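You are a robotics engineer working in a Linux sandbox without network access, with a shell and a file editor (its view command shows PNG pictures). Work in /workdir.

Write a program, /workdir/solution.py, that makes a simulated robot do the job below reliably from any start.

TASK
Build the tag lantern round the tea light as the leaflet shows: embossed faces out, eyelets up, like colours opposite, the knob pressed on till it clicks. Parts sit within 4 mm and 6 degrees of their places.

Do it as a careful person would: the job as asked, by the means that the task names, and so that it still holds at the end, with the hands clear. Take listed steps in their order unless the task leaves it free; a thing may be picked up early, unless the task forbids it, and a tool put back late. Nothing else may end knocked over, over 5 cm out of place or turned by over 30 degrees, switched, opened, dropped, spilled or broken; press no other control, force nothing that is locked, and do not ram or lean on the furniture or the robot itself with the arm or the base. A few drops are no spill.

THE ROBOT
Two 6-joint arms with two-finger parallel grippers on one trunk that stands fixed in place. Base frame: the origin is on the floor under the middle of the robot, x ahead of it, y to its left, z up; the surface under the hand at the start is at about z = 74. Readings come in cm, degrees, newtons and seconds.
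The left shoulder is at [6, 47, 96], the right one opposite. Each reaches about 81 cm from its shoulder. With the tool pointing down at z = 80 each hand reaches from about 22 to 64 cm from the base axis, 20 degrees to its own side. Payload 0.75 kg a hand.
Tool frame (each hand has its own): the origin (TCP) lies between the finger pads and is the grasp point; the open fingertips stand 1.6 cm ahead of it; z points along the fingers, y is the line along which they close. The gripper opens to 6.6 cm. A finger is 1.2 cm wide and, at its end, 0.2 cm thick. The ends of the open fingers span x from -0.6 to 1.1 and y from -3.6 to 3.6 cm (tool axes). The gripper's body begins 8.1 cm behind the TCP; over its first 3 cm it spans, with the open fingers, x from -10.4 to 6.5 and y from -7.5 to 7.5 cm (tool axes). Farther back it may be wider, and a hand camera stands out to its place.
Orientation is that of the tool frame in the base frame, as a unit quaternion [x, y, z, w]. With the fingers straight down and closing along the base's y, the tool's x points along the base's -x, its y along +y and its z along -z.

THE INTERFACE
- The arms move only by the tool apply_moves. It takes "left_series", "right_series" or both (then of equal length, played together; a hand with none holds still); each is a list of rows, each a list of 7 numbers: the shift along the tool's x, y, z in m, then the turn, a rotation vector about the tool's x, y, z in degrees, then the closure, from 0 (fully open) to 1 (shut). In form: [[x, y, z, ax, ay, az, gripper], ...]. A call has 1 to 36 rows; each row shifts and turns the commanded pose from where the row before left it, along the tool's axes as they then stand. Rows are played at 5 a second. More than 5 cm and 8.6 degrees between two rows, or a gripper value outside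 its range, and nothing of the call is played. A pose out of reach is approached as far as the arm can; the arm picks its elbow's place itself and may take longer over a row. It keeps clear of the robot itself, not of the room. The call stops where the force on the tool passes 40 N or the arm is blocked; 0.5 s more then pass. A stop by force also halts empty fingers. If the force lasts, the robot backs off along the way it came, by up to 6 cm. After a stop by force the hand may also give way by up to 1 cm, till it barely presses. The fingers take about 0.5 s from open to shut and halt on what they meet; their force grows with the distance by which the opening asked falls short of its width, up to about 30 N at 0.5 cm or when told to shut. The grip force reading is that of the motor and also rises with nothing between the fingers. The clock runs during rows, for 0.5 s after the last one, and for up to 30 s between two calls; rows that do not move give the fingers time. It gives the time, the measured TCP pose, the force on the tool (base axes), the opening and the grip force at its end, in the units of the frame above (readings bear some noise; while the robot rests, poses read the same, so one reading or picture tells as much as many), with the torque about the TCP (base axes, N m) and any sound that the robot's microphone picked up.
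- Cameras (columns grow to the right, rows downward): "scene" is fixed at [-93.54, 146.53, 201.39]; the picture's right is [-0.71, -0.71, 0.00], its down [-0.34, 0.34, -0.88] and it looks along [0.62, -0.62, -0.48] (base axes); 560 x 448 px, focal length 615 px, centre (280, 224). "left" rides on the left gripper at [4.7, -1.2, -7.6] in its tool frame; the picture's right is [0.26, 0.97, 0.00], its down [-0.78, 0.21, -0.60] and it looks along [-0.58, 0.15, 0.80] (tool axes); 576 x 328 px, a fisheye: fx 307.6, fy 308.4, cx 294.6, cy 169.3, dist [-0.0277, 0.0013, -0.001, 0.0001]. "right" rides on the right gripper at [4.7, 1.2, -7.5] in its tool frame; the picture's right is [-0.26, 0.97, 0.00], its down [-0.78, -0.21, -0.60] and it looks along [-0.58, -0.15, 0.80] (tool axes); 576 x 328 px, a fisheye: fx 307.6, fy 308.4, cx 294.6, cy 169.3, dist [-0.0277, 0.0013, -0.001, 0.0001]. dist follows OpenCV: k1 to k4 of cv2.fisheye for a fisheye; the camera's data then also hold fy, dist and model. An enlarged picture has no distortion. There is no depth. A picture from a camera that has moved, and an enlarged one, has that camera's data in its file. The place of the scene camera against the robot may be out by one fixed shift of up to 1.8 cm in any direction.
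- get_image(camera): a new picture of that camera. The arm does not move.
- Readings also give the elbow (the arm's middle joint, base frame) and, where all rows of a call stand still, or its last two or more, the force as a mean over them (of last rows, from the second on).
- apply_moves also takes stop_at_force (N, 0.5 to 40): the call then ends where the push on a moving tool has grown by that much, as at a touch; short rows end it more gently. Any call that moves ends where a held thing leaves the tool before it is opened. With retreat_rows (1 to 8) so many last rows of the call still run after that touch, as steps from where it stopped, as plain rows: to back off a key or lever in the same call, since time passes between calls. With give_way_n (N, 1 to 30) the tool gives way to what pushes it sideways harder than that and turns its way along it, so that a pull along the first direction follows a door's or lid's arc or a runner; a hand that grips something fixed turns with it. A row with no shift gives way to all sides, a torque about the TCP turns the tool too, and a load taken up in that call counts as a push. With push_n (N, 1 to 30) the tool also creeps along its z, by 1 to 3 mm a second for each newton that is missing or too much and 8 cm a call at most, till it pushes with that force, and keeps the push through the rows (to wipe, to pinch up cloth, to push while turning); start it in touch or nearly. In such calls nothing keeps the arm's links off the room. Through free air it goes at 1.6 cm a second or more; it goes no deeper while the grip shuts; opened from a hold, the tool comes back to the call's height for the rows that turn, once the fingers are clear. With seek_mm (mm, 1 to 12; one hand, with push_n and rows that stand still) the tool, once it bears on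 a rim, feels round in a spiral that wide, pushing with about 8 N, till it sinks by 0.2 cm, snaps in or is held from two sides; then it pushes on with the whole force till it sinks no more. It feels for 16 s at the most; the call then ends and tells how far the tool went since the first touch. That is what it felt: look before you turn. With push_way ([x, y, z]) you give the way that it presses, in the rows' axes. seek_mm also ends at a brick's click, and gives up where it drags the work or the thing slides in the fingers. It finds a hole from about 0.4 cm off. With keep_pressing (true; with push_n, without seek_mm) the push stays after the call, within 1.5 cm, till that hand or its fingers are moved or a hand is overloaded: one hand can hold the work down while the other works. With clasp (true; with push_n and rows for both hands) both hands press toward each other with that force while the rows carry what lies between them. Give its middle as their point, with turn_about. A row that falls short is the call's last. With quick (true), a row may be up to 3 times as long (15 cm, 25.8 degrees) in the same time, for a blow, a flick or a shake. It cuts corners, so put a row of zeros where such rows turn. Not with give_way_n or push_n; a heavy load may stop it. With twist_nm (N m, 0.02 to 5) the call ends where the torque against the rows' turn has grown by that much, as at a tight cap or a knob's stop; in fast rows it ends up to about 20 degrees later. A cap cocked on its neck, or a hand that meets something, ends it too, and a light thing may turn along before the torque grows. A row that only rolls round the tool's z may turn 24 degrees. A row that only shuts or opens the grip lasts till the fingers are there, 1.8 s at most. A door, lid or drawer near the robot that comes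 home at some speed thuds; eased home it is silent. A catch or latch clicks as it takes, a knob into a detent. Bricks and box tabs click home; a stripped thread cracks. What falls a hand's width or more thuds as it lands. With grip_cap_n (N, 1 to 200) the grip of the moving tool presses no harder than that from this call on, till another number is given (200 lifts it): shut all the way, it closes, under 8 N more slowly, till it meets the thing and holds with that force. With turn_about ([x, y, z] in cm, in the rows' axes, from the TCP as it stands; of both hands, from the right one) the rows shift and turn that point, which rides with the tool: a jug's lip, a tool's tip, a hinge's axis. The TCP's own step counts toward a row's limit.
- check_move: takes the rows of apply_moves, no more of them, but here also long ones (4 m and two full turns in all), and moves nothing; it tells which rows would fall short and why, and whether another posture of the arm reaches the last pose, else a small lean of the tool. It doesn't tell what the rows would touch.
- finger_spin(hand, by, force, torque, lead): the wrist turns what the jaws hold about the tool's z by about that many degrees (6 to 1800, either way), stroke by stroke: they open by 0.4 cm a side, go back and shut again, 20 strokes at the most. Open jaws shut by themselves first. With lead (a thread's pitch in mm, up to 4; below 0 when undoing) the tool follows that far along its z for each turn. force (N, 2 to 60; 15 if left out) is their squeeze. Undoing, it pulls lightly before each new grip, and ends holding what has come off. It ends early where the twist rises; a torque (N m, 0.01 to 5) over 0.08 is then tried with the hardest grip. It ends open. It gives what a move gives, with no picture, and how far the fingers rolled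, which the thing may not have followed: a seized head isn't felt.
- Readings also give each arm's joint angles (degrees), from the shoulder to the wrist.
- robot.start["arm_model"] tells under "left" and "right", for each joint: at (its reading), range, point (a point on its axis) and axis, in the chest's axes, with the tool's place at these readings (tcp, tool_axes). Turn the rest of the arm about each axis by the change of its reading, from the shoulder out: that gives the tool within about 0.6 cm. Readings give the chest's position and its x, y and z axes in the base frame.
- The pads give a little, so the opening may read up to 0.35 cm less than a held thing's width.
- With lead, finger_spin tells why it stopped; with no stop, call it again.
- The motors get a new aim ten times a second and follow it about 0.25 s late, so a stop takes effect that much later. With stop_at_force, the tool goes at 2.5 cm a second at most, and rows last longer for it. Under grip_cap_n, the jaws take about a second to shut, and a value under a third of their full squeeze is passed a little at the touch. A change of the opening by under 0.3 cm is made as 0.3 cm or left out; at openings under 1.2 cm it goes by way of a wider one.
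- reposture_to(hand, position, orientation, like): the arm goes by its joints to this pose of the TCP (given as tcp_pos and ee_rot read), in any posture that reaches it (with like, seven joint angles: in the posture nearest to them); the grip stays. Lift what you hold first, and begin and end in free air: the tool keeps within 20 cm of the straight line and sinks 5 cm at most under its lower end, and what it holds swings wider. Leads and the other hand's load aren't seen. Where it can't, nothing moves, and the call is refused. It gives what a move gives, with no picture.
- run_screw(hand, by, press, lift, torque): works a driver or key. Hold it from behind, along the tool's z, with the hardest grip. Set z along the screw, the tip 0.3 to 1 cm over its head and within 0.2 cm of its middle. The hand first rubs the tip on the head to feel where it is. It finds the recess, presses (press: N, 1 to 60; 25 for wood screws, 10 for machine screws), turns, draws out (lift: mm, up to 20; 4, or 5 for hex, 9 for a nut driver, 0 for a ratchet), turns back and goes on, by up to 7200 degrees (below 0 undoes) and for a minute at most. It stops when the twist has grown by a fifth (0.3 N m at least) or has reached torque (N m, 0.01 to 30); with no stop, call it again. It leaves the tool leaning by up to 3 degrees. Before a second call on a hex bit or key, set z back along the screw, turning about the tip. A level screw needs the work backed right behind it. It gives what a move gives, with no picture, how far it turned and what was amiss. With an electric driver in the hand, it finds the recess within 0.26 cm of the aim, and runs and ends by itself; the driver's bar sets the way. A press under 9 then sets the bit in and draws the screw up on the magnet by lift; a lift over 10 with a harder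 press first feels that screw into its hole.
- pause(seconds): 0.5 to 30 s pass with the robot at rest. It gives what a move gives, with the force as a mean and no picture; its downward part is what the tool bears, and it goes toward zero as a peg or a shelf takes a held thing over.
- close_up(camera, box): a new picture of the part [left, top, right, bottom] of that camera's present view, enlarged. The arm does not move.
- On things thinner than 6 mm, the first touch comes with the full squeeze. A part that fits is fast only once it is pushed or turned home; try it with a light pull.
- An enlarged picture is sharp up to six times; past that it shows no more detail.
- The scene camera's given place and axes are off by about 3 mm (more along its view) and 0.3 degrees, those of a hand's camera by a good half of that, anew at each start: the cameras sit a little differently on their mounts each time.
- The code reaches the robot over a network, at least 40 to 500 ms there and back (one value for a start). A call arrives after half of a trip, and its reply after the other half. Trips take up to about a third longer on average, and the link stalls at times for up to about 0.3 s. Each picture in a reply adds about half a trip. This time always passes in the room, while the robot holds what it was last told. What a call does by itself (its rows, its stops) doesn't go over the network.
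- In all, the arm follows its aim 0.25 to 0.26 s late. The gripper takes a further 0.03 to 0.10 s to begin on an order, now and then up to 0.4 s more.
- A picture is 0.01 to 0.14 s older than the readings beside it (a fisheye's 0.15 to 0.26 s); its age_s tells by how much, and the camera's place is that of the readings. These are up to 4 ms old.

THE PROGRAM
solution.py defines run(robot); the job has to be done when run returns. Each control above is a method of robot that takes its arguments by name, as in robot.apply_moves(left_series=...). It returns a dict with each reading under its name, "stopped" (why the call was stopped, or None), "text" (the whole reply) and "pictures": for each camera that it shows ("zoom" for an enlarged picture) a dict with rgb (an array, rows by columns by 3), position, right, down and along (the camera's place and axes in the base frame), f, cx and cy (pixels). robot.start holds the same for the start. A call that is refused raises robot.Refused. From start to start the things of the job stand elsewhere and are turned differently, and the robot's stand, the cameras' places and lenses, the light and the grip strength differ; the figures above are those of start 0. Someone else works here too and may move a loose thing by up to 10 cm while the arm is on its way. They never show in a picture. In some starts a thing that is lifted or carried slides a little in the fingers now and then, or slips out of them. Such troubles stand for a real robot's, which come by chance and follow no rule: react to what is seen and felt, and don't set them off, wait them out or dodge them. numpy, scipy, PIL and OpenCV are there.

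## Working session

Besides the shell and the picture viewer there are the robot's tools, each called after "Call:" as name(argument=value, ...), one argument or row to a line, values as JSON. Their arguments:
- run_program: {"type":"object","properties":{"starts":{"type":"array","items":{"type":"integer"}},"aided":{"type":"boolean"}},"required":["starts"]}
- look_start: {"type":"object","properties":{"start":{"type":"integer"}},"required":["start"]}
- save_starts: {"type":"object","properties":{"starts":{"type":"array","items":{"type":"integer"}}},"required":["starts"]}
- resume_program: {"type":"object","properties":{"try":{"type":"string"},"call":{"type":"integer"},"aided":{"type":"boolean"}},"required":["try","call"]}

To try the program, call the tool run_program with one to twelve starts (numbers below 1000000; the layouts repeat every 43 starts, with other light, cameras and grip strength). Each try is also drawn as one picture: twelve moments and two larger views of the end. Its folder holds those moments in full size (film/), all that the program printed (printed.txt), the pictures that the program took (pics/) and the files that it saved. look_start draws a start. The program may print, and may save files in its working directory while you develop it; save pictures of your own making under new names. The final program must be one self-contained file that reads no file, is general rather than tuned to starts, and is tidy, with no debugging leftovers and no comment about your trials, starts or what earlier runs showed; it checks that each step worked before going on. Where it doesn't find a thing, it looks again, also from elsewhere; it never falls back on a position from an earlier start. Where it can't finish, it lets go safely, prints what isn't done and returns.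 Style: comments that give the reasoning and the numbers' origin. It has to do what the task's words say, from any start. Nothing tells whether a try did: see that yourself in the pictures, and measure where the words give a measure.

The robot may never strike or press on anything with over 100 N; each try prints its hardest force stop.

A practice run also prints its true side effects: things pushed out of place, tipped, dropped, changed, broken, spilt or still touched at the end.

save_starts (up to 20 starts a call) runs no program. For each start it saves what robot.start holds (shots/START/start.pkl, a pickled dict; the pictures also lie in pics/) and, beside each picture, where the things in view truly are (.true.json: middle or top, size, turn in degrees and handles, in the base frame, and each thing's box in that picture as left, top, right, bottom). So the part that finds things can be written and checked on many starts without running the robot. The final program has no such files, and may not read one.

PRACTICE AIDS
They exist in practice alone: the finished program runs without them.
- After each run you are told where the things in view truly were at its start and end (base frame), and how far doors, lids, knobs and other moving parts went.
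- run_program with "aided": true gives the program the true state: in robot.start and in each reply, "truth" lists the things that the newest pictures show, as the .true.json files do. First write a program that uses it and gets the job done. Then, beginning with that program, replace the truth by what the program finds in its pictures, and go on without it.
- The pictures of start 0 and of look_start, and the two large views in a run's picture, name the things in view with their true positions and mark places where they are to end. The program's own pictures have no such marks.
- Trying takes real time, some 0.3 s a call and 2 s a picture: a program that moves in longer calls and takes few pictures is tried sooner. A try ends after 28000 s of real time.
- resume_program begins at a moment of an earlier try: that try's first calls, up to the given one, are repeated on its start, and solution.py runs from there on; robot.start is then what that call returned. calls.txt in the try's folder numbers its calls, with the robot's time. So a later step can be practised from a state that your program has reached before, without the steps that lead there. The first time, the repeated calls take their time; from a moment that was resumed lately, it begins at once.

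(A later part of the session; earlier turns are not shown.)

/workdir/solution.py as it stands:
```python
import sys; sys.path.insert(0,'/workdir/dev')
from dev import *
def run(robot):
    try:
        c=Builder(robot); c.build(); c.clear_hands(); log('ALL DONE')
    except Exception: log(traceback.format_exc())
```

Call:
run_program(
  starts=[475,480,484,487,488,491,492,497,498,502,504,493],
  aided=true,
)

```text
start 475: the program ran to its end; ended at 1335 s after 886 calls; force stops 0; side effects: none; picture: runs/052_start475/film.png
truly, at the start (base frame, cm): lantern foot middle [51.3, 2.6, 75.1], turned -148.0 degrees; battery tea light middle [39.8, 12.5, 76.3], turned 160.0 degrees; grooved post middle [53.5, 35.5, 81.5], turned -90.0 degrees; grooved post middle [53.5, 29.5, 81.5], turned -90.0 degrees; grooved post middle [53.5, 23.5, 81.5], turned -90.0 degrees; grooved post middle [53.5, 17.5, 81.5], turned -90.0 degrees; pink pierced tag middle [48.7, -20.9, 80.2], turned -85.0 degrees; teal pierced tag middle [49.7, -31.8, 80.2], turned -85.0 degrees; pink pierced tag middle [55.7, -31.3, 80.2], turned -85.0 degrees; teal pierced tag middle [54.7, -20.4, 80.2], turned -85.0 degrees; lantern top frame middle [46.8, 29.5, 75.8], turned -88.0 degrees; copper roof middle [34.1, -16.1, 77.5], turned -107.0 degrees; roof knob middle [44.0, -43.1, 75.1], turned 13.0 degrees; lantern tag board middle [45.2, -26.7, 75.5], turned -85.0 degrees; lantern post board middle [45.0, 26.5, 75.1], turned -90.0 degrees
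truly, at the end (base frame, cm): lantern foot middle [35.1, -6.7, 75.1], turned -169.0 degrees; grooved post middle [31.4, -4.1, 81.3], turned -170.0 degrees; grooved post middle [37.6, -3.0, 81.3], turned -169.0 degrees; grooved post middle [32.6, -10.4, 81.3], turned -169.0 degrees; grooved post middle [38.8, -9.2, 81.3], turned -170.0 degrees; teal pierced tag middle [35.7, -9.8, 81.6], turned 11.0 degrees; pink pierced tag middle [32.0, -7.2, 81.6], turned -79.0 degrees; teal pierced tag middle [34.5, -3.6, 81.6], turned -169.0 degrees; lantern top frame middle [35.1, -6.7, 87.7], turned -170.0 degrees; copper roof middle [35.2, -6.7, 90.0], turned -170.0 degrees; roof knob middle [35.2, -6.7, 92.9], turned 50.0 degrees; lantern post board middle [44.6, 26.3, 75.1], turned -90.0 degrees; lantern tag board middle [45.0, -26.7, 75.5], turned -85.0 degrees

start 480: the program ran to its end; ended at 1371 s after 745 calls; force stops 0; side effects: none; picture: runs/052_start480/film.png
truly, at the start (base frame, cm): lantern foot middle [34.9, -2.2, 75.1], turned 35.0 degrees; battery tea light middle [47.2, 12.2, 76.3], turned -179.0 degrees; grooved post middle [48.5, 35.5, 81.5], turned -90.0 degrees; grooved post middle [48.5, 29.5, 81.5], turned -90.0 degrees; grooved post middle [48.5, 23.5, 81.5], turned -90.0 degrees; grooved post middle [48.5, 17.5, 81.5], turned -90.0 degrees; pink pierced tag middle [42.7, -21.2, 80.2], turned -86.0 degrees; teal pierced tag middle [43.4, -32.2, 80.2], turned -86.0 degrees; pink pierced tag middle [49.4, -31.8, 80.2], turned -86.0 degrees; teal pierced tag middle [48.7, -20.8, 80.2], turned -86.0 degrees; lantern top frame middle [41.2, 39.7, 75.5], turned 94.0 degrees; copper roof middle [33.6, -16.3, 77.5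], turned 112.0 degrees; roof knob middle [35.1, -29.4, 75.9], turned 141.0 degrees; lantern tag board middle [39.1, -27.0, 75.5], turned -86.0 degrees; lantern post board middle [40.0, 26.5, 75.1], turned -90.0 degrees; lantern leaflet middle [71.4, -2.6, 87.3], turned -76.0 degrees
truly, at the end (base frame, cm): lantern foot middle [34.3, -5.8, 75.1], turned 10.0 degrees; grooved post middle [30.7, -3.2, 81.3], turned -80.0 degrees; grooved post middle [36.9, -2.1, 81.3], turned -170.0 degrees; grooved post middle [31.7, -9.4, 81.3], turned -170.0 degrees; grooved post middle [38.0, -8.4, 81.3], turned -170.0 degrees; teal pierced tag middle [34.9, -8.9, 81.6], turned 9.0 degrees; pink pierced tag middle [31.2, -6.3, 81.6], turned -81.0 degrees; teal pierced tag middle [33.8, -2.6, 81.6], turned -170.0 degrees; lantern top frame middle [34.3, -5.7, 87.7], turned -81.0 degrees; copper roof middle [34.3, -5.8, 90.0], turned -171.0 degrees; roof knob middle [34.3, -5.8, 92.9], turned -172.0 degrees; lantern post board middle [39.9, 26.5, 75.1], turned -90.0 degrees; lantern tag board middle [38.9, -27.0, 75.5], turned -86.0 degrees
frame: the frame isn't where it should be; trying again

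start 484: the program ran to its end; ended at 1140 s after 721 calls; force stops 0; side effects: none; picture: runs/052_start484/film.png
truly, at the start (base frame, cm): lantern foot middle [51.2, -3.2, 75.1], turned -156.0 degrees; battery tea light middle [48.5, 17.7, 76.6], turned -167.0 degrees; grooved post middle [55.3, 29.7, 81.5], turned -94.0 degrees; grooved post middle [54.8, 23.8, 81.5], turned -94.0 degrees; grooved post middle [54.3, 17.8, 81.5], turned -94.0 degrees; grooved post middle [53.9, 11.8, 81.5], turned -94.0 degrees; pink pierced tag middle [48.4, -27.8, 80.2], turned -88.0 degrees; teal pierced tag middle [48.8, -38.8, 80.2], turned -88.0 degrees; pink pierced tag middle [54.8, -38.6, 80.2], turned -88.0 degrees; teal pierced tag middle [54.4, -27.6, 80.2], turned -88.0 degrees; lantern top frame middle [45.9, 32.0, 75.8], turned -20.0 degrees; copper roof middle [35.4, -19.6, 77.2], turned 76.0 degrees; roof knob middle [44.7, -42.3, 75.9], turned 135.0 degrees; lantern tag board middle [44.6, -33.5, 75.5], turned -88.0 degrees; inking leaflet middle [68.1, 86.0, 85.3], turned -90.0 degrees
truly, at the end (base frame, cm): lantern foot middle [35.2, -5.4, 75.1], turned -170.0 degrees; grooved post middle [31.5, -2.8, 81.3], turned -170.0 degrees; grooved post middle [37.7, -1.7, 81.3], turned -170.0 degrees; grooved post middle [32.7, -9.1, 81.3], turned -170.0 degrees; grooved post middle [38.9, -7.9, 81.3], turned -170.0 degrees; teal pierced tag middle [34.6, -2.3, 81.6], turned -170.0 degrees; pink pierced tag middle [32.1, -6.0, 81.6], turned -79.0 degrees; teal pierced tag middle [35.8, -8.5, 81.6], turned 10.0 degrees; lantern top frame middle [35.2, -5.4, 87.7], turned 11.0 degrees; copper roof middle [35.3, -5.5, 90.0],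 turned 11.0 degrees; roof knob middle [35.3, -5.5, 92.9], turned -159.0 degrees; lantern tag board middle [44.4, -33.5, 75.5], turned -88.0 degrees; lantern post board middle [46.0, 21.4, 75.1], turned -94.0 degrees

start 487: the program ran to its end; ended at 1143 s after 713 calls; force stops 0; side effects: none; picture: runs/052_start487/film.png
truly, at the start (base frame, cm): lantern foot middle [44.6, 0.4, 75.1], turned -73.0 degrees; battery tea light middle [33.8, 32.6, 76.4], turned -16.0 degrees; grooved post middle [56.2, 34.4, 81.5], turned -93.0 degrees; grooved post middle [55.9, 28.4, 81.5], turned -93.0 degrees; grooved post middle [55.6, 22.4, 81.5], turned -93.0 degrees; grooved post middle [55.2, 16.4, 81.5], turned -93.0 degrees; pink pierced tag middle [49.8, -23.2, 80.2], turned -93.0 degrees; teal pierced tag middle [49.2, -34.2, 80.2], turned -93.0 degrees; pink pierced tag middle [55.2, -34.5, 80.2], turned -93.0 degrees; teal pierced tag middle [55.8, -23.5, 80.2], turned -93.0 degrees; lantern top frame middle [44.0, 34.4, 76.0], turned -17.0 degrees; copper roof middle [30.7, -34.3, 77.1], turned 101.0 degrees; roof knob middle [41.7, -39.6, 75.9], turned 121.0 degrees; lantern tag board middle [45.5, -28.5, 75.5], turned -93.0 degrees; lantern post board middle [47.2, 25.9, 75.1], turned -93.0 degrees; lantern leaflet middle [75.8, -9.0, 87.3], turned -92.0 degrees
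truly, at the end (base frame, cm): lantern foot middle [35.6, -5.6, 75.1], turned -81.0 degrees; battery tea light middle [35.8, -5.6, 77.5], turned 30.0 degrees; grooved post middle [32.0, -3.0, 81.3], turned -171.0 degrees; grooved post middle [38.3, -2.0, 81.3], turned -171.0 degrees; grooved post middle [33.0, -9.2, 81.3], turned -171.0 degrees; grooved post middle [39.3, -8.2, 81.3], turned -171.0 degrees; teal pierced tag middle [36.2, -8.8, 81.6], turned 9.0 degrees; pink pierced tag middle [32.5, -6.1, 81.6], turned -81.0 degrees; teal pierced tag middle [35.2, -2.5, 81.6], turned -171.0 degrees; lantern top frame middle [35.7, -5.7, 87.7], turned 9.0 degrees; copper roof middle [35.8, -5.6, 90.0], turned -171.0 degrees; roof knob middle [35.8, -5.6, 92.9], turned -174.0 degrees; lantern tag board middle [44.9, -28.5, 75.5], turned -94.0 degrees; lantern post board middle [46.8, 25.8, 75.1], turned -93.0 degrees

start 488: the program ran to its end; ended at 1142 s after 765 calls; force stops 0; side effects: none; picture: runs/052_start488/film.png
truly, at the start (base frame, cm): lantern foot middle [42.8, -1.9, 75.1], turned 110.0 degrees; battery tea light middle [47.6, 21.7, 76.6], turned 59.0 degrees; grooved post middle [55.3, 34.9, 81.5], turned -90.0 degrees; grooved post middle [55.3, 28.9, 81.5], turned -90.0 degrees; grooved post middle [55.3, 22.9, 81.5], turned -90.0 degrees; grooved post middle [55.3, 16.9, 81.5], turned -90.0 degrees; pink pierced tag middle [49.2, -22.9, 80.2], turned -90.0 degrees; teal pierced tag middle [49.2, -33.9, 80.2], turned -90.0 degrees; pink pierced tag middle [55.2, -33.9, 80.2], turned -90.0 degrees; teal pierced tag middle [55.2, -22.9, 80.2], turned -90.0 degrees; lantern top frame middle [46.9, 34.0, 76.0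], turned 142.0 degrees; copper roof middle [30.8, -25.9, 77.1], turned -52.0 degrees; roof knob middle [46.2, -35.0, 75.9], turned -63.0 degrees; lantern tag board middle [45.2, -28.4, 75.5], turned -90.0 degrees; lantern post board middle [46.8, 25.9, 75.1], turned -90.0 degrees
truly, at the end (base frame, cm): lantern foot middle [35.2, -6.2, 75.1], turned 101.0 degrees; battery tea light middle [35.3, -6.3, 77.5], turned 29.0 degrees; grooved post middle [31.5, -3.7, 81.3], turned -169.0 degrees; grooved post middle [37.7, -2.5, 81.3], turned -169.0 degrees; grooved post middle [32.7, -9.9, 81.3], turned -169.0 degrees; grooved post middle [38.9, -8.7, 81.3], turned -169.0 degrees; teal pierced tag middle [35.9, -9.3, 81.6], turned 11.0 degrees; pink pierced tag middle [32.1, -6.8, 81.6], turned -79.0 degrees; teal pierced tag middle [34.6, -3.2, 81.6], turned -169.0 degrees; lantern top frame middle [35.3, -6.2, 87.7], turned 101.0 degrees; copper roof middle [35.3, -6.3, 90.0], turned -79.0 degrees; roof knob middle [35.3, -6.3, 92.9], turned -22.0 degrees; lantern tag board middle [45.0, -28.5, 75.5], turned -90.0 degrees; lantern post board middle [46.6, 25.8, 75.1], turned -90.0 degrees

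start 491: the program ran to its end; ended at 1561 s after 833 calls; force stops 0; side effects: none; picture: runs/052_start491/film.png
truly, at the start (base frame, cm): lantern foot middle [46.9, 0.3, 75.1], turned 99.0 degrees; battery tea light middle [58.4, 35.3, 76.3], turned -61.0 degrees; grooved post middle [57.3, 30.1, 81.5], turned -103.0 degrees; grooved post middle [56.0, 24.3, 81.5], turned -103.0 degrees; grooved post middle [54.6, 18.4, 81.5], turned -103.0 degrees; grooved post middle [53.2, 12.6, 81.5], turned -103.0 degrees; pink pierced tag middle [48.5, -22.1, 80.2], turned -82.0 degrees; teal pierced tag middle [50.0, -33.0, 80.2], turned -82.0 degrees; pink pierced tag middle [55.9, -32.2, 80.2], turned -82.0 degrees; teal pierced tag middle [54.5, -21.3, 80.2], turned -82.0 degrees; lantern top frame middle [41.1, 28.4, 75.8], turned -35.0 degrees; copper roof middle [35.9, -41.8, 77.4], turned 94.0 degrees; roof knob middle [42.3, -35.2, 75.9], turned 56.0 degrees; lantern tag board middle [45.3, -28.1, 75.5], turned -82.0 degrees; lantern post board middle [47.0, 23.3, 75.1], turned -103.0 degrees
truly, at the end (base frame, cm): lantern foot middle [35.5, -6.4, 75.1], turned 100.0 degrees; battery tea light middle [35.5, -6.5, 77.5], turned 37.0 degrees; grooved post middle [31.9, -3.9, 81.3], turned -170.0 degrees; grooved post middle [38.1, -2.8, 81.3], turned -170.0 degrees; grooved post middle [32.9, -10.1, 81.3], turned -170.0 degrees; grooved post middle [39.2, -9.0, 81.3], turned -170.0 degrees; teal pierced tag middle [36.1, -9.5, 81.6], turned 10.0 degrees; pink pierced tag middle [32.4, -7.0, 81.6], turned -81.0 degrees; teal pierced tag middle [34.9, -3.3, 81.6], turned -170.0 degrees; lantern top frame middle [35.6, -6.5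, 87.7], turned 100.0 degrees; copper roof middle [35.6, -6.5, 90.0], turned -170.0 degrees; roof knob middle [35.6, -6.5, 92.9], turned 99.0 degrees; lantern tag board middle [45.0, -28.1, 75.5], turned -82.0 degrees; lantern post board middle [46.9, 23.2, 75.1], turned -104.0 degrees

start 492: the program ran to its end; ended at 1211 s after 812 calls; force stops 0; side effects: none; picture: runs/052_start492/film.png
truly, at the start (base frame, cm): lantern foot middle [48.5, -0.1, 75.1], turned 7.0 degrees; battery tea light middle [45.2, 25.5, 76.6], turned 0.0 degrees; grooved post middle [56.9, 35.0, 81.5], turned -93.0 degrees; grooved post middle [56.6, 29.0, 81.5], turned -93.0 degrees; grooved post middle [56.2, 23.0, 81.5], turned -93.0 degrees; grooved post middle [55.9, 17.0, 81.5], turned -93.0 degrees; pink pierced tag middle [49.5, -21.6, 80.2], turned -91.0 degrees; teal pierced tag middle [49.3, -32.6, 80.2], turned -91.0 degrees; pink pierced tag middle [55.3, -32.7, 80.2], turned -91.0 degrees; teal pierced tag middle [55.5, -21.7, 80.2], turned -91.0 degrees; lantern top frame middle [43.4, 36.8, 76.1], turned -122.0 degrees; copper roof middle [30.9, -36.4, 77.2], turned 127.0 degrees; roof knob middle [40.6, -29.4, 75.9], turned -114.0 degrees; lantern tag board middle [45.4, -27.0, 75.5], turned -91.0 degrees; lantern post board middle [47.9, 26.4, 75.1], turned -93.0 degrees
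truly, at the end (base frame, cm): lantern foot middle [35.2, -4.8, 75.1], turned 10.0 degrees; battery tea light middle [35.3, -4.9, 77.5], turned 8.0 degrees; grooved post middle [31.6, -2.2, 81.3], turned -170.0 degrees; grooved post middle [37.8, -1.1, 81.3], turned -170.0 degrees; grooved post middle [32.6, -8.5, 81.3], turned -170.0 degrees; grooved post middle [38.8, -7.4, 81.3], turned -170.0 degrees; teal pierced tag middle [35.7, -8.0, 81.6], turned 10.0 degrees; pink pierced tag middle [32.1, -5.4, 81.6], turned -80.0 degrees; teal pierced tag middle [34.7, -1.6, 81.6], turned -170.0 degrees; lantern top frame middle [35.2, -4.8, 87.7], turned -170.0 degrees; copper roof middle [35.3, -4.8, 90.0], turned 100.0 degrees; roof knob middle [35.3, -4.8, 92.9], turned -101.0 degrees; lantern tag board middle [44.5, -27.1, 75.5], turned -91.0 degrees; lantern post board middle [47.3, 26.4, 75.1], turned -93.0 degrees

start 497: the program ran to its end; ended at 1147 s after 732 calls; force stops 0; side effects: none; picture: runs/052_start497/film.png
truly, at the start (base frame, cm): lantern foot middle [53.0, -3.6, 75.1], turned -58.0 degrees; battery tea light middle [44.2, 11.2, 76.6], turned -148.0 degrees; grooved post middle [61.0, 29.2, 81.5], turned -85.0 degrees; grooved post middle [61.5, 23.2, 81.5], turned -85.0 degrees; grooved post middle [62.0, 17.2, 81.5], turned -85.0 degrees; grooved post middle [62.5, 11.3, 81.5], turned -85.0 degrees; pink pierced tag middle [51.9, -27.6, 80.2], turned -76.0 degrees; teal pierced tag middle [54.6, -38.3, 80.2], turned -76.0 degrees; pink pierced tag middle [60.4, -36.8, 80.2], turned -76.0 degrees; teal pierced tag middle [57.8, -26.1, 80.2], turned -76.0 degrees; lantern top frame middle [50.5, 26.7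, 76.1], turned -103.0 degrees; copper roof middle [37.3, -25.4, 77.5], turned 131.0 degrees; roof knob middle [47.8, -37.8, 75.9], turned 166.0 degrees; lantern tag board middle [49.4, -33.9, 75.5], turned -76.0 degrees; lantern post board middle [53.3, 19.5, 75.1], turned -85.0 degrees
truly, at the end (base frame, cm): lantern foot middle [36.7, -7.4, 75.1], turned -79.0 degrees; grooved post middle [33.0, -4.9, 81.3], turned -169.0 degrees; grooved post middle [39.3, -3.7, 81.3], turned -169.0 degrees; grooved post middle [34.2, -11.1, 81.3], turned -169.0 degrees; grooved post middle [40.5, -9.9, 81.3], turned -169.0 degrees; pink pierced tag middle [33.7, -8.0, 81.6], turned -79.0 degrees; teal pierced tag middle [37.3, -10.4, 81.6], turned 11.0 degrees; teal pierced tag middle [36.2, -4.3, 81.6], turned -169.0 degrees; lantern top frame middle [36.8, -7.5, 87.7], turned 101.0 degrees; copper roof middle [36.8, -7.5, 90.0], turned 101.0 degrees; roof knob middle [36.8, -7.5, 92.9], turned -151.0 degrees; lantern tag board middle [49.3, -33.9, 75.5], turned -76.0 degrees; lantern post board middle [52.8, 19.4, 75.1], turned -85.0 degrees

start 498: the program ran to its end; ended at 1219 s after 742 calls; force stops 0; side effects: none; picture: runs/052_start498/film.png
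truly, at the start (base frame, cm): lantern foot middle [53.6, -2.4, 75.1], turned -80.0 degrees; battery tea light middle [33.5, 21.0, 76.4], turned 92.0 degrees; grooved post middle [58.0, 33.2, 81.5], turned -98.0 degrees; grooved post middle [57.1, 27.3, 81.5], turned -98.0 degrees; grooved post middle [56.2, 21.4, 81.5], turned -98.0 degrees; grooved post middle [55.4, 15.4, 81.5], turned -98.0 degrees; pink pierced tag middle [49.0, -23.0, 80.2], turned -90.0 degrees; teal pierced tag middle [49.0, -34.0, 80.2], turned -90.0 degrees; pink pierced tag middle [55.0, -34.0, 80.2], turned -90.0 degrees; teal pierced tag middle [55.0, -23.0, 80.2], turned -90.0 degrees; lantern top frame middle [42.4, 29.8, 76.0], turned -2.0 degrees; copper roof middle [33.2, -25.4, 77.5], turned -170.0 degrees; roof knob middle [51.7, -40.4, 75.9], turned -90.0 degrees; lantern tag board middle [45.0, -28.5, 75.5], turned -90.0 degrees
truly, at the end (base frame, cm): lantern foot middle [34.9, -7.7, 75.1], turned -82.0 degrees; battery tea light middle [35.0, -7.6, 77.5], turned -173.0 degrees; grooved post middle [31.4, -5.0, 81.3], turned -172.0 degrees; grooved post middle [37.6, -4.1, 81.3], turned -172.0 degrees; grooved post middle [32.2, -11.3, 81.3], turned -172.0 degrees; grooved post middle [38.4, -10.4, 81.3], turned -172.0 degrees; pink pierced tag middle [35.3, -10.8, 81.6], turned 7.0 degrees; pink pierced tag middle [34.5, -4.6, 81.6], turned -173.0 degrees; teal pierced tag middle [31.8, -8.2, 81.6], turned -83.0 degrees; lantern top frame middle [34.9, -7.7, 87.7], turned -173.0 degrees; copper roof middle [34.8, -7.8, 90.0], turned -173.0 degrees; roof knob middle [34.8, -7.8, 92.9], turned -84.0 degrees; lantern tag board middle [44.9, -28.5, 75.5], turned -90.0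 degrees; lantern post board middle [48.1, 25.6, 75.1], turned -99.0 degrees
post: the left arm was held up on its way (it would have met the other arm or a joint's limit); trying again
post: the left arm was held up on its way (it would have met the other arm or a joint's limit); trying again

start 502: the program ran to its end; ended at 1134 s after 763 calls; force stops 0; side effects: none; picture: runs/052_start502/film.png
truly, at the start (base frame, cm): lantern foot middle [39.1, -8.3, 75.1], turned -149.0 degrees; battery tea light middle [44.4, 2.9, 76.6], turned 143.0 degrees; grooved post middle [55.0, 25.2, 81.5], turned -85.0 degrees; grooved post middle [55.6, 19.2, 81.5], turned -85.0 degrees; grooved post middle [56.1, 13.2, 81.5], turned -85.0 degrees; grooved post middle [56.6, 7.3, 81.5], turned -85.0 degrees; pink pierced tag middle [47.4, -31.3, 80.2], turned -87.0 degrees; teal pierced tag middle [48.1, -42.2, 80.2], turned -87.0 degrees; pink pierced tag middle [54.1, -41.9, 80.2], turned -87.0 degrees; teal pierced tag middle [53.4, -30.9, 80.2], turned -87.0 degrees; lantern top frame middle [41.1, 26.8, 75.8], turned 16.0 degrees; copper roof middle [32.4, -26.5, 77.5], turned -178.0 degrees; roof knob middle [38.4, -52.9, 75.1], turned 154.0 degrees; lantern tag board middle [43.8, -37.0, 75.5], turned -87.0 degrees; inking leaflet middle [68.1, 81.0, 85.3], turned -90.0 degrees
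truly, at the end (base frame, cm): lantern foot middle [35.5, -6.0, 75.1], turned -170.0 degrees; grooved post middle [31.8, -3.4, 81.3], turned -170.0 degrees; grooved post middle [38.1, -2.4, 81.3], turned -171.0 degrees; grooved post middle [32.9, -9.6, 81.3], turned -170.0 degrees; grooved post middle [39.1, -8.6, 81.3], turned -171.0 degrees; teal pierced tag middle [35.9, -9.1, 81.6], turned 9.0 degrees; pink pierced tag middle [32.3, -6.6, 81.6], turned -81.0 degrees; teal pierced tag middle [34.9, -2.9, 81.6], turned -171.0 degrees; lantern top frame middle [35.5, -6.1, 87.7], turned 100.0 degrees; copper roof middle [35.5, -6.1, 90.0], turned -171.0 degrees; roof knob middle [35.5, -6.1, 92.9], turned 164.0 degrees; lantern tag board middle [43.5, -37.0, 75.5], turned -87.0 degrees; lantern post board middle [46.9, 15.6, 75.1], turned -85.0 degrees

start 504: the program ran to its end; ended at 1425 s after 867 calls; force stops 0; side effects: none; picture: runs/052_start504/film.png
truly, at the start (base frame, cm): lantern foot middle [42.6, -4.4, 75.1], turned -9.0 degrees; battery tea light middle [33.3, 14.9, 76.3], turned 134.0 degrees; grooved post middle [56.3, 32.2, 81.5], turned -107.0 degrees; grooved post middle [54.6, 26.5, 81.5], turned -107.0 degrees; grooved post middle [52.8, 20.8, 81.5], turned -107.0 degrees; grooved post middle [51.0, 15.0, 81.5], turned -107.0 degrees; pink pierced tag middle [49.0, -23.0, 80.2], turned -90.0 degrees; teal pierced tag middle [49.0, -34.0, 80.2], turned -90.0 degrees; pink pierced tag middle [55.0, -34.0, 80.2], turned -90.0 degrees; teal pierced tag middle [55.0, -23.0, 80.2], turned -90.0 degrees; lantern top frame middle [43.0, 38.3, 76.0], turned 151.0 degrees; copper roof middle [31.2, -20.7,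 77.3], turned 32.0 degrees; roof knob middle [50.3, -40.1, 75.9], turned 178.0 degrees; lantern post board middle [45.6, 26.1, 75.1], turned -107.0 degrees; lantern tag board middle [45.0, -28.5, 75.5], turned -90.0 degrees
truly, at the end (base frame, cm): lantern foot middle [35.8, -5.4, 75.1], turned 10.0 degrees; battery tea light middle [35.7, -5.5, 77.5], turned 129.0 degrees; grooved post middle [32.2, -2.9, 81.3], turned -170.0 degrees; grooved post middle [38.4, -1.8, 81.3], turned -170.0 degrees; grooved post middle [33.2, -9.1, 81.3], turned -170.0 degrees; grooved post middle [39.5, -8.0, 81.3], turned -170.0 degrees; teal pierced tag middle [36.4, -8.6, 81.6], turned 10.0 degrees; pink pierced tag middle [32.7, -6.0, 81.6], turned -80.0 degrees; teal pierced tag middle [35.3, -2.3, 81.6], turned -170.0 degrees; lantern top frame middle [35.8, -5.4, 87.7], turned 100.0 degrees; copper roof middle [35.8, -5.5, 90.0], turned 10.0 degrees; roof knob middle [35.8, -5.5, 92.9], turned -113.0 degrees; lantern tag board middle [44.7, -28.5, 75.5], turned -90.0 degrees; lantern post board middle [45.2, 26.0, 75.1], turned -108.0 degrees

start 493: the program ran to its end; ended at 1179 s after 789 calls; force stops 0; side effects: none; picture: runs/052_start493/film.png
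truly, at the start (base frame, cm): lantern foot middle [45.1, -3.3, 75.1], turned -25.0 degrees; battery tea light middle [53.5, 10.3, 76.6], turned 106.0 degrees; grooved post middle [62.7, 28.5, 81.5], turned -102.0 degrees; grooved post middle [61.5, 22.6, 81.5], turned -102.0 degrees; grooved post middle [60.2, 16.8, 81.5], turned -102.0 degrees; grooved post middle [58.9, 10.9, 81.5], turned -102.0 degrees; pink pierced tag middle [54.0, -28.0, 80.2], turned -90.0 degrees; teal pierced tag middle [54.0, -39.0, 80.2], turned -90.0 degrees; pink pierced tag middle [60.0, -39.0, 80.2], turned -90.0 degrees; teal pierced tag middle [60.0, -28.0, 80.2], turned -90.0 degrees; lantern top frame middle [50.2, 22.3, 75.9], turned -125.0 degrees; copper roof middle [35.4, -45.3, 77.1], turned 97.0 degrees; roof knob middle [45.1, -37.4, 75.9], turned 5.0 degrees; lantern tag board middle [50.0, -33.5, 75.5], turned -90.0 degrees
truly, at the end (base frame, cm): lantern foot middle [36.9, -7.2, 75.1], turned 9.0 degrees; grooved post middle [33.2, -4.6, 81.3], turned -171.0 degrees; grooved post middle [39.5, -3.6, 81.3], turned -171.0 degrees; grooved post middle [34.3, -10.9, 81.3], turned -171.0 degrees; grooved post middle [40.5, -9.8, 81.3], turned -171.0 degrees; teal pierced tag middle [37.4, -10.3, 81.6], turned 10.0 degrees; pink pierced tag middle [33.7, -7.7, 81.6], turned -81.0 degrees; teal pierced tag middle [36.3, -4.1, 81.6], turned -170.0 degrees; lantern top frame middle [36.9, -7.2, 87.7], turned 99.0 degrees; copper roof middle [36.9, -7.3, 90.0], turned -80.0 degrees; roof knob middle [36.9, -7.3, 92.9], turned 17.0 degrees; lantern tag board middle [49.6, -33.5, 75.5], turned -90.0 degrees; lantern post board middle [52.1, 21.6, 75.1], turned -103.0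 degrees
```

```bash
cd /workdir && wc -l src/p*.py && cat dev/make.sh && ls runs | tail -15 && grep -n STOP runs/052_start498/moves.txt | head -20
```

```text
    10 src/p00_head.py
   122 src/p10_geometry.py
    77 src/p15_colours.py
   248 src/p20_shapes.py
   256 src/p30_vision.py
   325 src/p40_arm.py
   195 src/p50_cell.py
   307 src/p55_survey.py
   409 src/p60_job.py
   488 src/p70_build.py
    10 src/p80_run.py
  2447 total
#!/bin/bash
cat /workdir/src/p*.py > /workdir/solution.py; cd /workdir; python -m py_compile solution.py && wc -l solution.py; rm -rf __pycache__
051_start451
051_start458
051_start460
052_start475
052_start480
052_start484
052_start487
052_start488
052_start491
052_start492
052_start493
052_start497
052_start498
052_start502
052_start504
165:277 apply_moves left 4 {} t 481.6 [30.05, -4.77, 82.35] q [62.7, 34.1, 0.0, 100.8, 88.2, 6.9, -111.9] F [2.8, -6.9, -3.8] op 1.51 STOP it would have met the other arm or a joint's limit ["left hand out of reach, approached as far as the arm can: row 3 (row 3: the arm can't take that pose from this posture; short by 0.5 cm and 1.0 degrees)"]
174:290 apply_moves left 3 {} t 507.3 [29.93, -4.99, 82.42] q [62.3, 34.2, 0.0, 99.7, 77.0, 8.8, -99.3] F [3.2, -5.2, -5.1] op 1.51 STOP it would have met the other arm or a joint's limit ["left hand out of reach, approached as far as the arm can: row 2 (row 2: the arm can't take that pose from this posture; short by 0.7 cm and 2.0 degrees)"]
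```

```bash
cd /workdir && cat runs/052_start498/printed.txt | head -60
```

```text
post: the left arm was held up on its way (it would have met the other arm or a joint's limit); trying again
post: the left arm was held up on its way (it would have met the other arm or a joint's limit); trying again
```

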